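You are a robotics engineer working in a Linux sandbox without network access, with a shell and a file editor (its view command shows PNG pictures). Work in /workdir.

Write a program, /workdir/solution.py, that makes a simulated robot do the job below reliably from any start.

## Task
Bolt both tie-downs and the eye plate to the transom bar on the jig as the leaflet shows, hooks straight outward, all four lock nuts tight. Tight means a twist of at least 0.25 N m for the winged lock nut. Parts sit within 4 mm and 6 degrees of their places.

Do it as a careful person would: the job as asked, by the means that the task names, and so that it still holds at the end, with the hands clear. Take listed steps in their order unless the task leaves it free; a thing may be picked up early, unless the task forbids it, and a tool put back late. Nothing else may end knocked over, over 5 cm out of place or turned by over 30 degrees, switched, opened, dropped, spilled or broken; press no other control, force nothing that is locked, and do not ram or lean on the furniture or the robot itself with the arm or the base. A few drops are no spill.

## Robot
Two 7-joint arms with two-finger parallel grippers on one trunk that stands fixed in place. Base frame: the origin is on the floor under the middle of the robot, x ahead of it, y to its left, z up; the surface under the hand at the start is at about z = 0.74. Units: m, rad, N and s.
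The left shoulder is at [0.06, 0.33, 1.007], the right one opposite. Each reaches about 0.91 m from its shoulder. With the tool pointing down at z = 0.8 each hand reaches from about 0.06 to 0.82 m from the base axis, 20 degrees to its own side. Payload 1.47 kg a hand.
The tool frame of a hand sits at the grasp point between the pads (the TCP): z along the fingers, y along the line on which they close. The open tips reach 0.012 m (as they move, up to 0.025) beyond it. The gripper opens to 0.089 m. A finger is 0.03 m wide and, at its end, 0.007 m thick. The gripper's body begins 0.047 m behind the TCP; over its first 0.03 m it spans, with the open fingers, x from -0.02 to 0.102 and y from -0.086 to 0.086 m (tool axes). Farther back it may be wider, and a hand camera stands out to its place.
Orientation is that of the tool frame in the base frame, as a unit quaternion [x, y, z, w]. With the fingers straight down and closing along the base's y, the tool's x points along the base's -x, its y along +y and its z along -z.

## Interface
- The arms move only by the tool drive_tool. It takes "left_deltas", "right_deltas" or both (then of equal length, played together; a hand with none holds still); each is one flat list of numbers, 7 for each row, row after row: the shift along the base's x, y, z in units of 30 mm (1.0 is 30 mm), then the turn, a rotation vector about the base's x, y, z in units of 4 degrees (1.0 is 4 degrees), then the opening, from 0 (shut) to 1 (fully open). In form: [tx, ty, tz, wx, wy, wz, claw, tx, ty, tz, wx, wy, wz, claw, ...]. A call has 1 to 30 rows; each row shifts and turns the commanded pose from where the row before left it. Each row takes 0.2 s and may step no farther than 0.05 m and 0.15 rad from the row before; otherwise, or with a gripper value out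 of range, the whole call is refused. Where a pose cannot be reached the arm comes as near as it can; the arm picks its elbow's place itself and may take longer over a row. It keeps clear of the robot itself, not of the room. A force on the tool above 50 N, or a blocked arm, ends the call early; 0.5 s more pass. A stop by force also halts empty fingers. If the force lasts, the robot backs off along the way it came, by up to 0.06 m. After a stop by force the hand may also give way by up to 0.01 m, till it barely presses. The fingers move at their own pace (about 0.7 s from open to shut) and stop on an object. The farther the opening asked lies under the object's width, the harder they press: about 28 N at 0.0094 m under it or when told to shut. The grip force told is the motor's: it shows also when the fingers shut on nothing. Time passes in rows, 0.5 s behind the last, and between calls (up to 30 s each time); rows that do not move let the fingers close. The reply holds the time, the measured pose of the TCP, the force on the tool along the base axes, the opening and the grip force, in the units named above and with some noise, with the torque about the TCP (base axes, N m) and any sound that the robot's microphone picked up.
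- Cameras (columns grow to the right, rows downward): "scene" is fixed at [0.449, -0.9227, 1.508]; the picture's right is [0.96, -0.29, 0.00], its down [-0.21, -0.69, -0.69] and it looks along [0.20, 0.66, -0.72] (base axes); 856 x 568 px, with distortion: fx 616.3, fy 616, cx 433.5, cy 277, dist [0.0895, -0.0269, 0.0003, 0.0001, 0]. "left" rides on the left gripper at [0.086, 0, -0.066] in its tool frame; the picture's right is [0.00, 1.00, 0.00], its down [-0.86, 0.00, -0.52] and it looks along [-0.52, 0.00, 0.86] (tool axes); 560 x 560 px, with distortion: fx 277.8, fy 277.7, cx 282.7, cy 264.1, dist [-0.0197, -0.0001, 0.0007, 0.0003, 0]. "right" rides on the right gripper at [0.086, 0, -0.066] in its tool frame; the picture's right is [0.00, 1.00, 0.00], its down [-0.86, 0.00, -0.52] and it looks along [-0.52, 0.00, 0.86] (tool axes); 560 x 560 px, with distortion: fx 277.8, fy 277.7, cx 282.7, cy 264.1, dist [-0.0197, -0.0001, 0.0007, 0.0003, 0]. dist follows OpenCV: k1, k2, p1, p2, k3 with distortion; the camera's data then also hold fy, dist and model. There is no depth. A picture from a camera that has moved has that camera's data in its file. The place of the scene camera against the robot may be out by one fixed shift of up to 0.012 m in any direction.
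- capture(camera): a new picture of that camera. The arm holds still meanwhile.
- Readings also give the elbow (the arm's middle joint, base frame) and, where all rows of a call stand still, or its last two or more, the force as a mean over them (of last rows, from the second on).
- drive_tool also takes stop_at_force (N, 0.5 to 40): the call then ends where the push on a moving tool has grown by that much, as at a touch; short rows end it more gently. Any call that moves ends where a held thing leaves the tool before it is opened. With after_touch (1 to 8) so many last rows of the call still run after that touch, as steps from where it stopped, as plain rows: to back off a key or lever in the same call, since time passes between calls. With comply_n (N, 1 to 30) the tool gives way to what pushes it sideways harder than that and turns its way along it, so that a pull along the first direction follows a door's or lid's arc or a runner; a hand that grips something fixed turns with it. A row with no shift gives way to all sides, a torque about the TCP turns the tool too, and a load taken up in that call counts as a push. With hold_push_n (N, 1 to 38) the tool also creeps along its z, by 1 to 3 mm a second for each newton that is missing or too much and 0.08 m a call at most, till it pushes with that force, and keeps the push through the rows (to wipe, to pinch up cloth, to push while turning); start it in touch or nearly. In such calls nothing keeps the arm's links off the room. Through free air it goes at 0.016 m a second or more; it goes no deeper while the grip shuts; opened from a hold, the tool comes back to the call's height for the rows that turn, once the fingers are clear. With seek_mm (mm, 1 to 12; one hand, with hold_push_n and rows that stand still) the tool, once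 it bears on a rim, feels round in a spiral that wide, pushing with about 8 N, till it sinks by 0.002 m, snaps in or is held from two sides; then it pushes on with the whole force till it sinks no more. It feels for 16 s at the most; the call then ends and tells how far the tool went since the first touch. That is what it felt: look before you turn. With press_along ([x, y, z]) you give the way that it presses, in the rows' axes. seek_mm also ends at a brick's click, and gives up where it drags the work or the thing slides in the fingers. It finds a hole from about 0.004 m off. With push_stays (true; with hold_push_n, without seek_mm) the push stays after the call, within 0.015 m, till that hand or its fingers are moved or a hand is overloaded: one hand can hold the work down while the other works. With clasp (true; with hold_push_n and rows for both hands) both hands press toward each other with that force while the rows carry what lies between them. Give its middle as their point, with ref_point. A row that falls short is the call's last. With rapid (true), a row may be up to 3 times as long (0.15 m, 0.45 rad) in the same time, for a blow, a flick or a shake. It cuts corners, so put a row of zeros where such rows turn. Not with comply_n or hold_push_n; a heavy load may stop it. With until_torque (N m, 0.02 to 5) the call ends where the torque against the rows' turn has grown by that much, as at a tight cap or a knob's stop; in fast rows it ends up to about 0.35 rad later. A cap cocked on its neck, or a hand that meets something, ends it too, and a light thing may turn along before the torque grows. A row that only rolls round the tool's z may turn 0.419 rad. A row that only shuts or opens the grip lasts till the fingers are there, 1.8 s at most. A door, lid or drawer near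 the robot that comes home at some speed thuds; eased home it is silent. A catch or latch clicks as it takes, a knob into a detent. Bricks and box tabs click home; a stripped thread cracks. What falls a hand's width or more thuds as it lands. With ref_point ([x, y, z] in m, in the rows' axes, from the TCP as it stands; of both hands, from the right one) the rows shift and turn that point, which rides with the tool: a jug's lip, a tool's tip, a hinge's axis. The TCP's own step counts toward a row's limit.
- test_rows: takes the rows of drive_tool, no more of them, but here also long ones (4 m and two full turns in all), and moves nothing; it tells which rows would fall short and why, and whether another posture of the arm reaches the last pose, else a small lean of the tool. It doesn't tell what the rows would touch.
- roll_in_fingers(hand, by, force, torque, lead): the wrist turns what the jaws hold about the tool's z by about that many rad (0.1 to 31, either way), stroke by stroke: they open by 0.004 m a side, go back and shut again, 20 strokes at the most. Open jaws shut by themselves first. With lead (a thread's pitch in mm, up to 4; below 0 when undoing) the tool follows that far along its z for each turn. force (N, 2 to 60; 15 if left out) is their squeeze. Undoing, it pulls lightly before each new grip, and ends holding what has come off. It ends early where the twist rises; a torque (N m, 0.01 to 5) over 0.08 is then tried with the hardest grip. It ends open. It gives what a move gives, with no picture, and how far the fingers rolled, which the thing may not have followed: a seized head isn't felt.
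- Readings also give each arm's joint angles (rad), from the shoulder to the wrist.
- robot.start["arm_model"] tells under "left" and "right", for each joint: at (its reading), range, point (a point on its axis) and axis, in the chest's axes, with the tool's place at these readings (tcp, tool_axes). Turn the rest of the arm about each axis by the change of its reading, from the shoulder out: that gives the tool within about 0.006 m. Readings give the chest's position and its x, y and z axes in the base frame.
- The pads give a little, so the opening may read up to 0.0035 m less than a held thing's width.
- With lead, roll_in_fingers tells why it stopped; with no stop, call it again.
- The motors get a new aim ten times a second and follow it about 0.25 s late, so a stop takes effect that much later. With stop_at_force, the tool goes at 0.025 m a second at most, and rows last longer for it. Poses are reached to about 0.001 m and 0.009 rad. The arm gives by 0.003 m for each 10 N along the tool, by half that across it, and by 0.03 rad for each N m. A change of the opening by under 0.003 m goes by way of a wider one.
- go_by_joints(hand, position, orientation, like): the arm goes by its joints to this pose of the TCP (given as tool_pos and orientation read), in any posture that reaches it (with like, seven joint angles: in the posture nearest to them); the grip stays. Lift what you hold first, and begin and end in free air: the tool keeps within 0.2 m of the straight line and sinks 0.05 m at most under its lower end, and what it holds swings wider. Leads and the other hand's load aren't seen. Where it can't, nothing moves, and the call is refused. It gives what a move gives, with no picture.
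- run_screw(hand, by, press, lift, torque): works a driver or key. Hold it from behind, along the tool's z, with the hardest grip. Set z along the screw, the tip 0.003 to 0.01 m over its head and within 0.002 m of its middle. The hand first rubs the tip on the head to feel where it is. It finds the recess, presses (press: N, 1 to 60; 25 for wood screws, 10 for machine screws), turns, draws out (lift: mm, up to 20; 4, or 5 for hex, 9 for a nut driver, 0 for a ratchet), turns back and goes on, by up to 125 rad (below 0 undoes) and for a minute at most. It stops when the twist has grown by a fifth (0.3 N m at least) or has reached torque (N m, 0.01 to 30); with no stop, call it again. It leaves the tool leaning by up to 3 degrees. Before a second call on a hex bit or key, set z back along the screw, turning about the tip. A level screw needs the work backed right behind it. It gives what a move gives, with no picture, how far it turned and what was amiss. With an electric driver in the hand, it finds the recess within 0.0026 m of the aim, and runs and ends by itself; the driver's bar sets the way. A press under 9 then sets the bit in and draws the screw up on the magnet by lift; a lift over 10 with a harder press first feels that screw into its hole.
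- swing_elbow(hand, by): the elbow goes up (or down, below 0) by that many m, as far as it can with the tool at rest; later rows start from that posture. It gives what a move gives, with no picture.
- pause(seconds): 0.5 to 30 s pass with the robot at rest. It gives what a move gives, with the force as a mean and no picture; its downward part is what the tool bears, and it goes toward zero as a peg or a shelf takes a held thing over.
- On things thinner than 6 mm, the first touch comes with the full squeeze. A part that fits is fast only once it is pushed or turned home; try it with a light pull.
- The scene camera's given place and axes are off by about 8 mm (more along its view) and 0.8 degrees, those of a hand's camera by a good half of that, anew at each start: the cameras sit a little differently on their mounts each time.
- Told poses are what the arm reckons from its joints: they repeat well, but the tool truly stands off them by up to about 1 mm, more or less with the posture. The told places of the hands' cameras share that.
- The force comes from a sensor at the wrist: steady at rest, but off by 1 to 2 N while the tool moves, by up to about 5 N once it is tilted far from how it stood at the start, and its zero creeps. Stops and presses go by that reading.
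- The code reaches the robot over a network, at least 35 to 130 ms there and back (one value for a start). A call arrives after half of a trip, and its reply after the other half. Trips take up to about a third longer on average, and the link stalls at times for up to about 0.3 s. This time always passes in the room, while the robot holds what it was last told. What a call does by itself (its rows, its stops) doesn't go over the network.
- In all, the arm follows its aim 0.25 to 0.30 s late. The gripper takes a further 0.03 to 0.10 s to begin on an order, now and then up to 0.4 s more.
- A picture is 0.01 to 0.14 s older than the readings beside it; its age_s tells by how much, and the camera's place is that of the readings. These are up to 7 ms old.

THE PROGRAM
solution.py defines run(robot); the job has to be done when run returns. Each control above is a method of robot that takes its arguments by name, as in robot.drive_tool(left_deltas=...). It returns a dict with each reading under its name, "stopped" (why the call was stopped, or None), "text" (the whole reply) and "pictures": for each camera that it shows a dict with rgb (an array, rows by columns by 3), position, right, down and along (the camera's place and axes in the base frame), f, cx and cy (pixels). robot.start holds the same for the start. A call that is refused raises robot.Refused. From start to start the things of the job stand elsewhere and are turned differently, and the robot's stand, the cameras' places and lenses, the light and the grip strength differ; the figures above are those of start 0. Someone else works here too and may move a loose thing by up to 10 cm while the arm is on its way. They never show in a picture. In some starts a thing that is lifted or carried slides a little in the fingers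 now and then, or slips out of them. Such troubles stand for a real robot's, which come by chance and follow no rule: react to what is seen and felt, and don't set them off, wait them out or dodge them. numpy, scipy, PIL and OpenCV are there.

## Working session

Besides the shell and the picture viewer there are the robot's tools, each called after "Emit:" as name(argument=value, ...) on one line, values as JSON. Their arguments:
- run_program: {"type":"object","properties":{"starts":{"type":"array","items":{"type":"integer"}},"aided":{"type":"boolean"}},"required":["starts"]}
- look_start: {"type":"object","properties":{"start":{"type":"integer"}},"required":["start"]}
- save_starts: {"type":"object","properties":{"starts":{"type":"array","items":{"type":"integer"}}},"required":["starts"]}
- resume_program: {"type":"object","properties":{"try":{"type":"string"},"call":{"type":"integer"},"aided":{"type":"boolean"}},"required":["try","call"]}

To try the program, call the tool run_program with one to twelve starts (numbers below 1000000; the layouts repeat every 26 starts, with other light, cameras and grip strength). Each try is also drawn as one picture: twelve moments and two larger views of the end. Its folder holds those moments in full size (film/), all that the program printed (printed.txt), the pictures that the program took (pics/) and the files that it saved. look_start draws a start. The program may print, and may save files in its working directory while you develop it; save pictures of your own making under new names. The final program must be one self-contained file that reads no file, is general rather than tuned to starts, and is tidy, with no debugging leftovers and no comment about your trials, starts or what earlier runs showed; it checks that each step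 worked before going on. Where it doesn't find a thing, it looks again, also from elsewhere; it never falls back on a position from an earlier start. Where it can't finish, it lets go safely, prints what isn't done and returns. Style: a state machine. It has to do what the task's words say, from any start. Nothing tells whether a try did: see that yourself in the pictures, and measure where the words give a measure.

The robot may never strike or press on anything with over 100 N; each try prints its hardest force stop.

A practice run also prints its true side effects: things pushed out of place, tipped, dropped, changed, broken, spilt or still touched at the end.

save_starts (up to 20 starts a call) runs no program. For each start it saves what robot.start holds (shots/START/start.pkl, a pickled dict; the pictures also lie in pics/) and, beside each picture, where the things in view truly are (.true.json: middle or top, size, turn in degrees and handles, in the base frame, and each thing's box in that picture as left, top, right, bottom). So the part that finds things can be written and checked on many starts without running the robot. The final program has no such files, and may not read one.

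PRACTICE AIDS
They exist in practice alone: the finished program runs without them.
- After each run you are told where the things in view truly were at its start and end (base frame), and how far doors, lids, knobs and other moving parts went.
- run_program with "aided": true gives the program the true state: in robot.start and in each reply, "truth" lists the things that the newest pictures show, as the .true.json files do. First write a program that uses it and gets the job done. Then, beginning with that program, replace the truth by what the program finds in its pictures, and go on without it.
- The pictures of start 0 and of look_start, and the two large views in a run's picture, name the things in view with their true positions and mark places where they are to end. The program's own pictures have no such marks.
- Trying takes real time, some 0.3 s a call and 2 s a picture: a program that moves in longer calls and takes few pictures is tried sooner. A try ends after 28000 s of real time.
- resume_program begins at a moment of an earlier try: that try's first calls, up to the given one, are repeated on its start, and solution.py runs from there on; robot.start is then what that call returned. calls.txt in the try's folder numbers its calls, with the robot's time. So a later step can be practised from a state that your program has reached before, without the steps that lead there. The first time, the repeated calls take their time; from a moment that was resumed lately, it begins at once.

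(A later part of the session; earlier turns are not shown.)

```bash
cd /workdir; wc -l src/*.py; cat src/a_head.py src/b_arm.py
```

```text
   101 src/a_head.py
   186 src/b_arm.py
   169 src/c_view.py
   190 src/d_find.py
    50 src/dbg.py
   233 src/e_parts.py
   117 src/f_room.py
   150 src/g_bench.py
   189 src/h_plan.py
   138 src/i_moves.py
   510 src/j_job.py
  2033 total
"""Bolts two tie-downs and an eye plate to a transom bar, as the leaflet shows."""
from dataclasses import dataclass, replace
from enum import Enum, auto
from functools import cache, cached_property, partial
from itertools import combinations, islice, product

import cv2
import numpy as np
from scipy.fft import fft2, ifft2, next_fast_len
from scipy.ndimage import maximum_filter
from scipy.optimize import least_squares
from scipy.spatial.distance import cdist
from scipy.spatial.transform import Rotation

MM = 0.001
DEG = np.pi / 180
UP = np.array([0.0, 0.0, 1.0])
TABLE = 0.74


class Trouble(Exception):
    """A step did not work out; the state machine decides what follows."""


def wrap(angle, period=2 * np.pi):
    return (angle + period / 2) % period - period / 2


def unit(angle):
    return np.array([np.cos(angle), np.sin(angle), 0.0])


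def bearing(vector):
    return np.arctan2(vector[..., 1], vector[..., 0])


def turn(rotvec):
    return cv2.Rodrigues(np.asarray(rotvec, float))[0]


def rotvec(matrix):
    return Rotation.from_matrix(matrix).as_rotvec()


def yawed(angle):
    return turn(UP * angle)


def lean_of(axes):
    return np.arccos(np.clip(axes[2, 2], -1, 1))


def at_height(point, z):
    return np.array([point[0], point[1], z])


def apart(a, b):
    """Distance of two points, seen from above."""
    return np.hypot(a[0] - b[0], a[1] - b[1])


def block(x, y, z):
    """A box between the given bounds in mm; a single number stands for both sides of zero."""
    return np.array([(-bound, bound) if np.ndim(bound) == 0 else bound for bound in (x, y, z)]).T * MM


def fill(low, high, spacing):
    """Points on the faces of a box."""
    ticks = [np.linspace(a, b, 2 + int((b - a) / spacing)) for a, b in zip(low, high)]
    points = np.array(np.meshgrid(*ticks)).reshape(3, -1).T
    return points[((points == low) | (points == high)).any(1)]


class Pose:
    """A place with axes; a single number for the axes is a turn about the upright."""

    def __init__(self, place, axes=0.0):
        self.place = np.array(place, float)
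        self.axes = yawed(axes) if np.ndim(axes) == 0 else axes

    @property
    def yaw(self):
        return bearing(self.axes[:, 0])

    @property
    def inverse(self):
        return Pose(-self.place @ self.axes, self.axes.T)

    def carry(self, points):
        return self.place + np.asarray(points) @ self.axes.T

    def __matmul__(self, other):
        return Pose(self.carry(other.place), self.axes @ other.axes)

    def __add__(self, offset):
        return Pose(self.place + offset, self.axes)

    def __sub__(self, offset):
        return Pose(self.place - offset, self.axes)


# ---------------------------------------------------------------- the arms

FINGERS_DOWN = np.diag([1.0, -1.0, -1.0])
FULL_OPENING = 0.0888
CAMERA_PLACE = np.array([0.086, 0.0, -0.066])
CAMERA_AXIS = np.array([-0.518, 0.0, 0.855])
CAMERA_DOWN = 31 * DEG
WRIST_BEHIND, WRIST_ASIDE = 0.247, 0.076
UNDERSIDE = 0.048 * np.array([-UP] + [0.75 * unit(angle * DEG) - 0.66 * UP for angle in range(0, 360, 60)])


def attitude(heading, tilt=0.0, roll=0.0):
    """Tool axes with the camera's side toward heading; the fingers lean that way by tilt, and left by roll."""
    return yawed(heading) @ turn([roll, 0, 0]) @ turn([0, -tilt, 0]) @ FINGERS_DOWN


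def lean_and_heading(axes):
    """Splits tool axes into a lean (a level rotation vector) and a heading."""
    normal = np.array([axes[1, 2], -axes[0, 2], 0.0])
    lean = normal / np.sinc(np.arccos(np.clip(-axes[2, 2], -1, 1)) / np.pi)
    return lean, bearing((turn(-lean) @ axes)[:, 0])


def backed(tool, distance):
    """The tool's pose, moved level against its heading."""
    return tool - distance * unit(lean_and_heading(tool.axes)[1])


def tip_reach(opening):
    """How far the finger tips stand beyond the TCP: the fingers swing on links."""
    return np.sqrt(0.055 ** 2 - (opening / 2 - 0.009) ** 2) - 0.030


@cache
def hand_hull(opening):
    """Points on the fingers, their links, the gripper's body and the camera, in the tool's frame."""
    gap, tip = opening / 2, tip_reach(opening)
    knuckle = 0.059 + 0.66 * gap
    outline = [(gap, tip - 0.038), (gap, tip), (gap + 0.007, tip), (gap + 0.026, tip - 0.048), (knuckle, tip - 0.072),
               (knuckle, tip - 0.086)]
    profile = np.vstack([np.linspace(a, b, 1 + int(apart(a, b) / 0.006)) for a, b in zip(outline, outline[1:])])
    fingers = [(x, side * y, z) for x in np.linspace(-0.015, 0.015, 5) for side in (-1, 1) for y, z in profile]
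    bodies = [block(28, 55, (-100, -47)), block(38, 52, (-150, -100)), block((28, 110), 18, (-85, -45)),
              block((-62, -28), 18, (-124, -82))]
    return np.vstack([fingers] + [fill(*bounds, 14 * MM) for bounds in bodies])


class Link:
    """The robot and its newest readings."""

    def __init__(self, robot):
        self.robot = robot
        self.now = robot.start

    def call(self, control, **arguments):
        try:
            reply = getattr(self.robot, control)(**arguments)
        except self.robot.Refused as refusal:
            raise Trouble(f"{control} was refused: {refusal}") from refusal
        if "time_s" in reply:
            self.now = reply
        return reply


class Arm:
    """One arm: its reach, its commanded pose, its moves and its camera."""

    def __init__(self, link, side):
        self.link, self.side = link, side
        self.sign = 1 if side == "left" else -1
        self.shoulder = np.array(link.now["arm_model"][side]["point"][0]) + link.now["chest position"]
        self.camera = self.pose.inverse @ told_pose(link.now["pictures"][side])
        self.home = Pose(self.shoulder + [0.36, 0.14 * self.sign, 0.01], attitude(0.3 * self.sign, 0.2))
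        self.mount = np.zeros(6)
        self.opening = FULL_OPENING
        self.aim = self.pose

    def reading(self, name):
        return np.array(self.link.now[f"{self.side}_{name}"], float)

    @property
    def pose(self):
        return Pose(self.reading("tool_pos"), Rotation.from_quat(self.reading("orientation")).as_matrix())

    @property
    def width(self):
        return float(self.reading("grip_width"))

    @property
    def holds(self):
        """Whether something keeps the fingers from closing as far as they were told."""
        return self.width > self.opening + 2 * MM

    @property
    def twist(self):
        """The torque against a clockwise turn about the tool's axis."""
        return -self.reading("wrist_torque") @ self.pose.axes[:, 2]

    @property
    def askew(self):
        """Whether the elbow has wandered far to one side."""
        return abs(self.reading("joint angles")[2]) > 1.0

    def hull(self, pose, opening=None):
        """Points on the hand at this pose, and on the underside of the wrist and the forearm."""
        along, inward = pose.axes[:, 2], self.shoulder - pose.place
        aside = inward - along * (along @ inward)
        wrist = pose.place - WRIST_BEHIND * along + WRIST_ASIDE * aside / np.linalg.norm(aside)
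        spine = np.vstack([np.linspace(pose.place - 0.18 * along, wrist, 4),
                           np.linspace(wrist, 0.6 * wrist + 0.4 * self.shoulder, 8)])
        return np.vstack([pose.carry(hand_hull(round(opening or max(self.opening, self.width), 3))),
                          (spine[:, None] + UNDERSIDE).reshape(-1, 3)])

    def outward(self, point):
        return bearing(point - self.shoulder)

    def spin(self, pose):
        """How far the wrist's last joint stands from its middle at this pose."""
        return wrap(lean_and_heading(pose.axes)[1] - self.outward(pose.place))

    def spare(self, pose):
        """How much farther the arm could stretch at this pose."""
        offset = pose.place - WRIST_BEHIND * pose.axes[:, 2] - self.shoulder
        along = offset @ pose.axes[:, 2]
        return 0.644 - np.hypot(along, np.sqrt(np.abs((offset ** 2).sum(-1) - along ** 2)) - WRIST_ASIDE)

    def within_reach(self, pose, spare=0.0):
        """The pose, drawn toward the shoulder as far as the arm's length asks."""
        for _ in range(3):
            pose = pose + unit(self.outward(pose.place)) * min(0.0, self.spare(pose) - spare)
        return pose

    def go_by_joints(self, pose):
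        """Goes to the pose in the posture with the elbow above the line to the hand."""
        like = [-self.sign * self.outward(pose.place), 0.3, 0.0, 1.8, 0.0, 0.8, self.sign * self.spin(pose)]
        self.link.call("go_by_joints", hand=self.side, position=pose.place.tolist(),
                       orientation=Rotation.from_matrix(pose.axes).as_quat().tolist(), like=[float(v) for v in like])
        self.aim = self.pose

    def line(self, start, end, step, swing=0.13):
        """Poses along a straight line; the wrist turns the way that keeps it off its end stop."""
        first, last = (np.append(lean_and_heading(pose.axes)[0], self.outward(pose.place) + self.spin(pose))
                       for pose in (start, end))
        change = last - first
        angle = np.linalg.norm(change[:3]) + abs(change[3])
        count = int(max(1, np.ceil(np.linalg.norm(end.place - start.place) / step), np.ceil(angle / swing)))
        poses = []
        for share in np.arange(1, count + 1) / count:
            blend = first + share * change
            pose = Pose(start.place + share * (end.place - start.place), turn(blend[:3]) @ attitude(blend[3]))
            poses.append(self.within_reach(pose))
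        return poses

    def follow(self, poses, **options):
        """Drives through the poses, one row each. Returns why the arm stopped early, or None."""
        for first in range(0, len(poses), 30):
            rows, aim = [], self.aim
            for pose in poses[first:first + 30]:
                rows += [*(pose.place - aim.place) / 0.03, *rotvec(pose.axes @ aim.axes.T) / (4 * DEG),
                         self.opening / FULL_OPENING]
                aim = pose
            options[f"{self.side}_deltas"] = [float(v) for v in rows]
            stopped = self.link.call("drive_tool", **options)["stopped"]
            self.aim = self.pose if stopped else aim
            if stopped and "left the tool" in stopped:
                raise Trouble("the part has slipped out of the fingers")
            if stopped:
                return stopped
        return None

    def move(self, *stations, step=0.04, rest=0, **options):
        """Goes through the stations in straight lines, then stands still for some rows."""
        poses = [self.aim]
        for station in stations:
            poses += self.line(poses[-1], station, step)
        return self.follow(poses[1:] + poses[-1:] * rest, **options)

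    def grip(self, opening):
        self.opening = float(np.clip(opening, 0.0, FULL_OPENING))
        self.follow([self.aim])

    def picture(self):
        reply = self.link.call("capture", camera=self.side)
        return View(reply["pictures"][self.side], self.mount, self.camera, self.width)
```

```bash
cd /workdir; cat src/j_job.py
```

```text
# ---------------------------------------------------------------- the job


class State(Enum):
    SURVEY = auto()
    SEARCH = auto()
    CHOOSE = auto()
    REVIEW = auto()
    APPROACH = auto()
    LOCATE = auto()
    DRAG = auto()
    PICK = auto()
    SET_DOWN = auto()
    ALIGN = auto()
    INSERT = auto()
    CHECK_BOLT = auto()
    STRAIGHTEN = auto()
    CHECK = auto()
    THREAD = auto()
    RUN_DOWN = auto()
    TIGHTEN = auto()
    RECOVER = auto()
    FINISH = auto()
    DONE = auto()


OVERVIEW_YS = {"left": (0.42, 0.17), "right": (-0.55, -0.31, -0.07)}
VANTAGES = ((0.61, 0.41), (0.76, 0.29), (0.66, 0.34), (0.56, 0.29))  # the camera's x, and its height over the bench
LOOKS = (((0, 31), (60, 10), (-60, 10), (0, 50)), ((100, 0), (-100, 0), (-40, 60), (40, 60)))  # swings and tilts
SEARCH_OFFSETS = [0.19 * unit(angle * DEG) for angle in (90, 270, 150, 210, 30, 330)] + [(0, y, 0) for y in (0.4, -0.4)]
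NUDGES = [np.zeros(3)] + [2.2 * MM * unit(angle * DEG) for angle in (0, 180, 60, 240, 300, 120)]
FAINT, FAIR, SURE = 0.3, 0.45, 0.6  # shares of a thing's edges that a picture confirms
SNUG, TIGHT = 0.15, 0.42  # N m
FEWEST_TURNS, MOST_TURNS = 4.7, 9.0
PATIENCE = 20  # setbacks after which no new carry is begun


class Job:
    """The state machine: each state is a method that returns the next state."""

    def __init__(self, link):
        self.link = link
        self.arms = [Arm(link, "left"), Arm(link, "right")]
        self.bench = Bench()
        self.planner = Planner(self.arms, self.bench)
        self.state = State.SURVEY
        self.plan = Plan()
        self.held = None
        self.fork = None
        self.reviewed = False
        self.clear_at = 0.0
        self.misses = 0
        self.searches = 0
        self.setbacks = 0
        self.faults = []

    def run(self):
        while self.state is not State.DONE:
            checkpoint(self, self.state.name)  #D
            try:
                self.state = getattr(self, self.state.name.lower())()
            except Trouble as trouble:
                self.state = self.setback(trouble, State.RECOVER)
        undone = [f"{count} x {kind.name} not mounted" for kind in LEAFLET_ORDER
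                  if (count := len(self.bench.free_seats(kind)))] + self.faults
        print("not done: " + ", ".join(undone) if undone else "done: all parts are mounted and all four nuts are tight")

    def setback(self, reason, remedy):
        """Tells what went wrong. Returns the state that deals with it, unless too much has gone wrong."""
        print(f"{self.state.name.lower()}: {reason}")
        dbg("SETBACK", self.state.name, reason)  #D
        self.setbacks += 1
        if self.state is State.FINISH:
            return State.DONE
        return remedy if self.setbacks <= PATIENCE + 4 else State.FINISH

    @property
    def arm(self):
        return self.plan.arm

    @property
    def thing(self):
        return self.plan.thing

    @property
    def kind(self):
        return self.plan.thing.kind

    def park(self, arm):
        """Takes an empty arm home, and there back into its plain posture."""
        travel(arm, arm.home, Obstacles(self.bench.things))
        arm.go_by_joints(arm.home)

    def go(self, arm, goal):
        """Takes the arm and what it holds to the goal, with the other arm out of the way."""
        for other in self.arms:
            if other is not arm and apart(other.aim.place, other.home.place) > 0.01:
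                self.park(other)
        if self.held:
            travel(arm, goal, Obstacles(self.bench.besides(self.thing)), self.held.carry(self.kind.hull))
            self.check_hold()
        else:
            travel(arm, goal, Obstacles(self.bench.things))

    def check_hold(self):
        self.thing.pose = self.arm.pose @ self.held
        if not self.arm.holds:
            raise Trouble(f"the {self.kind.name} is not in the fingers")

    # ------------------------------------------------------------ finding

    def look(self, arm, pose):
        self.go(arm, pose)
        return arm.picture()

    def overview(self, arm, x, height):
        """Pictures of the arm's side of the bench."""
        views = [self.look(arm, camera_over(np.array([x, y, TABLE]), 0.0, height)) for y in OVERVIEW_YS[arm.side]]
        self.park(arm)
        return views

    def survey(self):
        """Finds how the cameras sit on their mounts, and where the things are."""
        views = []
        for arm in self.arms:
            arm.go_by_joints(arm.home)
        for arm in self.arms:
            high = self.overview(arm, *VANTAGES[0])
            middle = np.array([0.66, (0.27 + 0.08 * (self.setbacks % 3)) * arm.sign, TABLE])
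            low = [self.look(arm, camera_over(middle, heading * DEG, 0.25, tilt * DEG))
                   for heading, tilt in ((0, 35), (80, 0), (0, 0), (-80, 0))]
            arm.mount, agreeing = solve_mount(high + low, middle)
            dbg("mount", arm.mount[:3] / MM, arm.mount[3:] / DEG, agreeing)  #D
            if agreeing < 200:
                return self.setback(f"the {arm.side} camera sees too little of the bench's grain", State.SURVEY)
            views += high
        self.bench.take_stock(views)
        return State.SEARCH

    def search(self):
        """Looks over the bench for what is missing, each time from other places."""
        for _ in VANTAGES:
            if not self.bench.missing():
                break
            dbg("missing", [kind.name for kind in self.bench.missing()], show=True)  #D
            self.searches += 1
            vantage = VANTAGES[self.searches % len(VANTAGES)]
            self.bench.take_stock([view for arm in self.arms for view in self.overview(arm, *vantage)])
        if missing := self.bench.missing():
            return self.setback("not found: " + ", ".join(kind.name for kind in missing), State.FINISH)
        return State.CHOOSE

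    def review(self):
        self.bench.review([view for arm in self.arms for view in self.overview(arm, *VANTAGES[0])])
        self.reviewed = True
        return State.CHOOSE

    def choose(self):
        """Plans the next carry; one that needs room on the bench waits for a fresh look at it."""
        kind = next((kind for kind in LEAFLET_ORDER if self.bench.waiting(kind)), None)
        if kind is None or self.setbacks > PATIENCE or any(thing.shifts > PATIENCE / 2 for thing in self.bench.things):
            return State.FINISH
        self.plan = self.planner.next_step(kind)
        if not self.reviewed and (kind is BAR or self.plan.seat is None):
            return State.REVIEW
        if self.plan.thing is None:
            hope = any(thing.shunned for thing in self.bench.things)
            for thing in self.bench.things:
                thing.shunned = ()
            return self.setback(f"no way is left to mount the {kind.name}", State.CHOOSE if hope else State.FINISH)
        self.reviewed = self.reviewed and self.plan.seat is None
        dbg("-----", self.kind.name, self.plan.seat, self.arm.side, pz(self.plan.grasp.tool), self.plan.cost, pz(self.plan.goal))  #D
        return State.APPROACH

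    def hover_pose(self):
        """The tool's pose above the grasp, with the finger tips clear of the thing."""
        tool = backed(self.thing.pose @ self.plan.grasp.tool, self.plan.grasp.inward)
        return tool + max(0.035, self.thing.hull[:, 2].max() + 0.014 - self.arm.hull(tool)[:, 2].min()) * UP

    def approach(self):
        """Goes over the thing and makes sure that it is still there."""
        arm, thing, shape = self.arm, self.thing, self.kind.shape
        if arm.askew:
            dbg("askew", arm.reading("joint angles"))  #D
            self.park(arm)
        arm.grip(self.plan.grasp.width + self.plan.grasp.room)
        hover = self.hover_pose()
        if thing.fallen or self.plan.grasp.inward:
            self.go(arm, hover)
            return State.PICK
        behind = (hover.place - thing.pose.carry(shape.edges[:, :3].mean(0))) @ unit(lean_and_heading(hover.axes)[1])
        view = self.look(arm, backed(hover, behind * (behind > 0.03)))
        angle = 0.0 if thing.rack else min(shape.period / 2, max(4 * DEG, 5 * MM / shape.span))
        pose, support = self.bench.pinpoint(view, shape.edges, thing.pose, on_level(6 * MM, angle),
                                            [thing.rack] if thing.rack else [])
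        dbg("hover", pz(thing.pose), pz(pose), support, err(self.kind, pose))  #D
        if support < (FAINT if thing.shunned else FAIR):
            return self.setback(f"the {self.kind.name} is not where it was seen", State.LOCATE)
        thing.pose = pose
        return State.DRAG if self.plan.grasp.drags else State.PICK

    def look_around(self, offset=(0, 0, 0), looks=LOOKS[0]):
        """Looks from four sides at the bench near the thing's last place. Returns whether it lies there."""
        middle = at_height(self.thing.pose.carry(self.kind.shape.edges[:, :3].mean(0)) + offset, TABLE)
        arm = min(self.arms, key=lambda arm: apart(arm.shoulder, middle) - 0.1 * (arm is self.arm))
        views = [self.look(arm, camera_over(middle, arm.outward(middle) + swing * DEG, 0.25, tilt * DEG))
                 for swing, tilt in looks]
        return self.bench.find_again(self.thing, views, middle, 0.14, self.kind.postures)

    def locate(self):
        """Finds the thing anew, ever farther from its last place. If it has not moved, it will be taken another way."""
        thing, before = self.thing, self.thing.pose
        offsets = [offset for offset in SEARCH_OFFSETS if (np.abs(before.place + offset - BENCH_MIDDLE)[:2] < BENCH_REACH).all()]
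        if not (any(self.look_around(looks=looks) for looks in LOOKS) or any(map(self.look_around, offsets))):
            return self.setback(f"the {self.kind.name} is not to be found", State.FINISH)
        dbg("located", self.kind.name, pz(before), pz(thing.pose), self.kind.postures.index(thing.posture), err(self.kind, thing.pose), show=True)  #D
        if apart(thing.pose.place, before.place) > 4 * MM or np.abs(thing.pose.axes - before.axes).max() > 0.1:
            thing.shunned = ()
        elif self.plan.grasp in thing.posture.grasps:
            thing.shunned, thing.doubts = (*thing.shunned, self.plan.grasp), (*thing.doubts, before.place)
        for seat in self.bench.free_seats(self.kind):
            if np.linalg.norm(thing.pose.place - self.bench.seat_pose(self.kind, seat).place) < 4 * MM:
                thing.seat = seat
        return State.CHOOSE

    # ------------------------------------------------------------ taking and leaving

    def drag(self):
        """Hooks the finger tips into two of the bar's holes and slides it along the bench."""
        arm, thing, grasp = self.arm, self.thing, self.plan.grasp
        tool = thing.pose @ grasp.tool
        if lower(arm, tool + 3 * MM * UP, 5, 4 * MM):
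            raise Trouble("the fingers met something above the bar")
        arm.move(arm.aim - 0.011 * UP, step=MM, stop_at_force=5)
        sunk = arm.pose.place - tool.place
        dbg("hooked", sunk / MM, arm.reading("ft_force"))  #D
        if sunk[2] > -2.5 * MM:
            raise Trouble("the finger tips did not find the bar's holes")
        path = [pose @ grasp.tool + sunk - 4.5 * MM * UP for pose in slide_path(thing.pose, self.plan.goal, 4)]
        arm.move(*path, step=0.004, stop_at_force=28)
        thing.lay(arm.pose @ grasp.tool.inverse)
        dbg("dragged", pz(thing.pose), pz(self.plan.goal), arm.reading("ft_force"))  #D
        arm.move(arm.aim + 0.03 * UP, step=0.01)
        return State.CHOOSE

    def pick(self):
        arm, thing, grasp = self.arm, self.thing, self.plan.grasp
        tool, hover = thing.pose @ grasp.tool, self.hover_pose()
        if apart(arm.aim.place, hover.place) > 0.01:
            self.go(arm, hover)
        if grasp.inward:
            low = tool + 3 * MM * UP
            if arm.move(backed(low, grasp.inward), low, step=5 * MM, stop_at_force=5):
                raise Trouble(f"the fingers met something on their way to the {self.kind.name}")
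        if not lower(arm, tool, 5, 4 * MM) and grasp.sink:
            arm.move(arm.aim - grasp.sink * UP, step=0.5 * MM, stop_at_force=3)
        dbg("down", (arm.pose.place - tool.place) / MM)  #D
        if arm.pose.place[2] > tool.place[2] + 2.5 * MM:
            raise Trouble(f"the fingers met something on their way down to the {self.kind.name}")
        arm.grip(grasp.width - grasp.squeeze)
        dbg("grip", arm.width / MM, grasp.width / MM, arm.reading("ft_force"), arm.reading("grip_force"))  #D
        if not (arm.holds and grasp.lifted.width - 3.5 * MM < arm.width < grasp.width + 3 * MM):
            raise Trouble(f"the fingers did not close on the {self.kind.name}")
        self.held = grasp.held(thing.pose.inverse @ arm.pose)
        self.misses, self.clear_at = 0, self.kind.entry + 2 * MM
        if thing.loose:
            self.draw_out()
        arm.move(arm.aim + 0.025 * UP, step=0.005)
        dbg("lifted", arm.width / MM, err(self.kind, arm.pose @ self.held, arm))  #D
        self.check_hold()
        return State.SET_DOWN if self.plan.seat is None else State.ALIGN

    def draw_out(self):
        """Takes the part in hand out from under anything that hangs over it."""
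        arm = self.arm
        shift = way_out(arm, self.held.carry(self.kind.hull), Obstacles(self.bench.mounted[1:]),
                        Obstacles(self.bench.besides(self.thing)))
        dbg("way out", shift / MM)  #D
        if shift.any() and arm.move(arm.aim + 3 * MM * UP, arm.aim + 3 * MM * UP + shift, step=0.005, stop_at_force=12):
            raise Trouble(f"the {self.kind.name} is caught under a mounted part")

    def release(self):
        """Lets go and rises until the fingers are clear of the part and of the bolts."""
        arm = self.arm
        self.thing.pose, self.thing.rack, self.held = arm.pose @ self.held, None, None
        arm.grip(arm.width + 7 * MM)
        top = max(self.thing.hull[:, 2].max(), TABLE + BOLT_TOP * MM if self.plan.seat is not None else 0)
        arm.move(arm.aim + max(0.025, top + 0.014 - arm.hull(arm.aim)[:, 2].min()) * UP, step=0.012)

    def set_down(self):
        arm, rest = self.arm, self.plan.goal @ self.held.inverse
        self.go(arm, rest + 0.022 * UP)
        arm.move(rest - 9 * MM * UP, step=2 * MM, stop_at_force=3 + self.kind.weight)
        dbg("set down", pz(arm.pose @ self.held), arm.reading("ft_force"))  #D
        self.release()
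        after = State.LOCATE if self.thing.fallen else State.CHOOSE
        self.thing.lay(self.thing.pose)
        return after

    # ------------------------------------------------------------ mounting

    def beside(self, tool):
        """The pose next to this one from which the camera looks past the fingers at the seat."""
        if self.kind in (BAR, TIE):
            sideways = at_height(tool.axes[:, 1], 0)
            sideways *= np.sign(sideways @ (self.arm.shoulder - tool.place))
            return tool + sideways * (0.06 if self.kind is BAR else 0.042)
        return backed(tool, 0.035)

    def align(self):
        """Sights the seat from beside it with the part in hand, so that the arm's own errors drop out."""
        plan, kind, jig = self.plan, self.kind, self.bench.jig
        view = self.look(self.arm, self.beside(plan.goal @ self.held.inverse + (kind.entry + 0.02) * UP))
        seen, support = self.bench.pinpoint(view, seat_marks(kind, plan.seat), jig.pose, on_level(4.5 * MM),
                                            self.bench.mounted)
        dbg("seat", (seen.place - jig.pose.place) / MM, support)  #D
        plan.goal.place = seen.carry(kind.seats[plan.seat].place)
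        return State.INSERT

    def insert(self):
        """Lowers the part on its seat by feel, and tries a little to the side where it does not go on."""
        arm, plan, kind = self.arm, self.plan, self.kind
        seated = plan.goal @ self.held.inverse
        seated += yawed(lean_and_heading(seated.axes)[1]) @ NUDGES[self.misses]
        drop = max(plan.grasp.lifted.drop, kind.slides)
        arm.move(seated + (self.clear_at + (6 * MM if self.misses else SLIDE + 4 * MM)) * UP, step=0.012)
        touched = lower(arm, seated + self.clear_at * UP, 3, 2 * MM, self.held.place)
        dbg("above", touched, ((arm.pose @ self.held).place - plan.goal.place) / MM, err(kind, arm.pose @ self.held, arm))  #D
        height = arm.pose.place[2] - seated.place[2] if touched else np.inf
        passed = kind.entry - 4 * MM
        while height == np.inf or drop + 2.5 * MM < height < passed:
            before, way = height, arm.pose.place[2] - seated.place[2] - drop + 2 * MM
            step = 1.5 * MM if height < np.inf else MM + way / 60
            arm.move(arm.aim - way * UP, step=step, stop_at_force=3 + kind.weight / 2)
            height = arm.pose.place[2] - seated.place[2]
            dbg("touch", ((arm.pose @ self.held).place - plan.goal.place) / MM, drop / MM, arm.reading("ft_force"))  #D
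            if height > before - MM or kind is NUT:
                break
        self.check_hold()
        if kind is NUT:
            return State.THREAD
        if height > passed and kind is not BOLT:
            return self.missed(height)
        self.release()
        return self.first_check()

    def missed(self, height):
        self.misses, self.clear_at = self.misses + 1, max(self.clear_at, height + 2 * MM)
        dbg("MISS", self.kind.name, height / MM, show=True)  #D
        self.arm.move(self.arm.aim + 8 * MM * UP, step=4 * MM)
        if self.misses == len(NUDGES):
            raise Trouble(f"the {self.kind.name} does not go on")
        return State.INSERT

    def first_check(self):
        """What a part that was let go at its seat asks for first: a bolt leans easily until the bar holds it."""
        self.thing.pose, self.misses = self.plan.goal, 0
        return State.CHECK_BOLT if self.kind in (BOLT, WIDE) else State.CHECK

    def confirm(self, shape, pose):
        """How well the camera confirms that a shape stands at the pose; it looks from elsewhere too if need be."""
        arm, large, best = self.arm, shape.span > 0.03, 0.0
        middle = pose.carry(shape.top[:, :3].mean(0))
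        tools = [camera_over(middle, arm.outward(middle) + swing * DEG, 0.175, tilt * DEG)
                 for swing, tilt in ((0, 10), (50, 20), (-50, 0))]
        for tool in [arm.aim, *tools] if large else tools:
            view = self.look(arm, tool)
            seen, support = self.bench.pinpoint(view, shape.top, pose, on_level(3 * MM, 3 * DEG * large))
            dbg("check", self.kind.name, (seen.place - pose.place) / MM, wrap(seen.yaw - pose.yaw) / DEG, support, err(self.kind, self.plan.goal))  #D
            if apart(seen.place, pose.place) < 2.5 * MM:
                best = max(best, support)
            if best > SURE:
                break
        return best

    @property
    def socket(self):
        """Where the head of the bolt belongs that is being worked at."""
        return Pose(at_height(self.plan.goal.place, TABLE + BOLT_FOOT * MM))

    def check_bolt(self):
        """Looks whether the bolt's tip stands right above its socket."""
        if self.confirm(BOLT.shape, self.socket) <= SURE:
            self.misses += 1
            return self.setback("the bolt does not stand upright", State.STRAIGHTEN if self.misses < 4 else State.FINISH)
        if self.kind is not BOLT:
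            return State.CHECK
        self.thing.seat = self.plan.seat
        return State.CHOOSE

    def straighten(self):
        """Rights a leaning bolt by shutting the fingers round its shank, from two sides in turn."""
        arm, socket = self.arm, self.socket
        for swing in (45, -45):
            tool = socket @ pinch_at((0, 0, 50), 9.5, arm.outward(socket.place) / DEG + swing, 20, 10).tool
            arm.grip(64 * MM)
            self.go(arm, tool + 0.04 * UP)
            if not lower(arm, tool, 3, 4 * MM):
                for opening in (40, 26, 17, 11.5, 30):
                    arm.grip(opening * MM)
            arm.move(arm.aim + 0.04 * UP, step=0.01)
        return State.CHECK_BOLT

    def check(self):
        """Looks whether the part sits on its seat. In doubt, it makes sure that the part does not lie beside it."""
        support = self.confirm(self.kind.shape, self.plan.goal)
        if support <= SURE:  #D
            dbg("UNCONFIRMED", self.kind.name, support, show=True)  #D
        if support < FAINT or support <= SURE and self.look_around():
            return self.setback(f"the {self.kind.name} is not on its seat", State.LOCATE)
        self.thing.seat = self.plan.seat
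        return State.CHOOSE

    def thread(self):
        """Turns the nut on under a light push, and tries with a light pull whether the thread has caught."""
        arm = self.arm
        for _ in range(2):
            nut = arm.aim @ self.held - 1.5 * MM * UP
            arm.follow([Pose(nut.place, yawed(-angle) @ nut.axes) @ self.held.inverse
                        for angle in np.linspace(0, NUT.twist / 2, 8)])
            dbg("twist", ((arm.pose @ self.held).place - self.plan.goal.place) / MM, arm.reading("ft_force"), arm.twist)  #D
            arm.move(arm.aim - 5 * MM * UP, step=0.7 * MM, stop_at_force=2.5)
        nut = arm.pose @ self.held
        arm.move(arm.aim + 4.5 * MM * UP, step=0.6 * MM, stop_at_force=3)
        rise = (arm.pose @ self.held).place[2] - nut.place[2]
        dbg("pull", (nut.place - self.plan.goal.place) / MM, rise / MM, arm.reading("ft_force"))  #D
        if rise > 1.5 * MM:
            return self.missed(nut.place[2] - self.plan.goal.place[2])
        self.release()
        self.fork = Fork(arm, Pose(at_height((nut.place + self.plan.goal.place) / 2, nut.place[2]), nut.yaw))
        self.misses = 0
        return State.RUN_DOWN

    def run_down(self):
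        """One stroke of the fingers on the wings."""
        fork = self.fork
        if not fork.engage():
            self.misses += 1
            dbg("FORK MISS", show=True)  #D
            if self.misses > 6:
                raise Trouble("the fingers do not come down on the wings")
            fork.wings += 35 * DEG
            return State.RUN_DOWN
        stopped = fork.turn_to(fork.LAST, 0.41 if fork.turns < FEWEST_TURNS else 0.15, until_torque=SNUG)
        dbg("stroke", fork.turns, bool(stopped), fork.twist, fork.zero, self.arm.width / MM, self.arm.reading("ft_force"), fork.lean / DEG)  #D
        if stopped or fork.twist > SNUG:
            return State.TIGHTEN
        if fork.turns < MOST_TURNS:
            return State.RUN_DOWN
        self.fork = None
        self.arm.follow(fork.way_out())
        return self.setback("the nut does not get tight", State.LOCATE)

    def tighten(self):
        """Turns on in small steps until the torque, read at rest, is well over what is asked."""
        arm, fork = self.arm, self.fork
        while fork.twist < TIGHT:
            if fork.heading < -150 * DEG:
                return State.RUN_DOWN
            if stopped := fork.turn_to(fork.heading - 0.1, 0.06, rest=2):
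                raise Trouble(f"the fingers were stopped on the nut: {stopped}")
            dbg("tighten", fork.turns, fork.heading / DEG, fork.twist, arm.width / MM, arm.reading("ft_force"))  #D
        dbg("TIGHT", fork.turns, fork.twist, show=True)  #D
        arm.follow(fork.way_out())
        self.thing.pose = Pose(self.plan.goal.place, fork.outward + fork.wings)
        self.thing.seat, self.fork = self.plan.seat, None
        if fork.turns < FEWEST_TURNS:
            self.faults.append("a wing nut binds before it is down")
        return State.CHOOSE

    # ------------------------------------------------------------ setbacks and the end

    def recover(self):
        """Gets the hand clear. What it still holds is put down for a new grip; what it has lost is looked for."""
        arm, thing, plan = self.arm, self.thing, self.plan
        if thing is None or thing.seat is not None:
            return State.SEARCH if self.bench.things else State.SURVEY
        if self.held:
            thing.pose = arm.pose @ self.held
        if not (self.held and arm.holds):
            self.held = None
            arm.grip(arm.width + 7 * MM)
        arm.move(arm.aim + 0.04 * UP, step=0.01)
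        dbg("recover", bool(self.held), pz(thing.pose), err(self.kind, thing.pose, arm), show=True)  #D
        if self.fork:
            self.fork.engaged, self.misses = False, 0
            return State.RUN_DOWN
        if not self.held:
            at_seat = plan.seat is not None and apart(thing.pose.place, plan.goal.place) < 8 * MM
            return self.first_check() if at_seat and self.kind is not NUT else State.LOCATE
        if thing.fallen:
            return State.SET_DOWN
        plan = self.planner.by_stages(thing, self.bench.besides(thing), self.bench.overhang(thing), plan)
        if plan.thing is None:
            return State.FINISH
        self.plan = plan
        return State.SET_DOWN

    def finish(self):
        """Lowers what is still held until it rests, lets go of it and takes both hands away."""
        if self.held:
            self.arm.move(self.arm.aim - (self.arm.aim.place[2] - TABLE) * UP, step=3 * MM, stop_at_force=4)
            self.release()
        for arm in self.arms:
            self.park(arm)
        return State.DONE


def run(robot):
    Job(Link(robot)).run()
```

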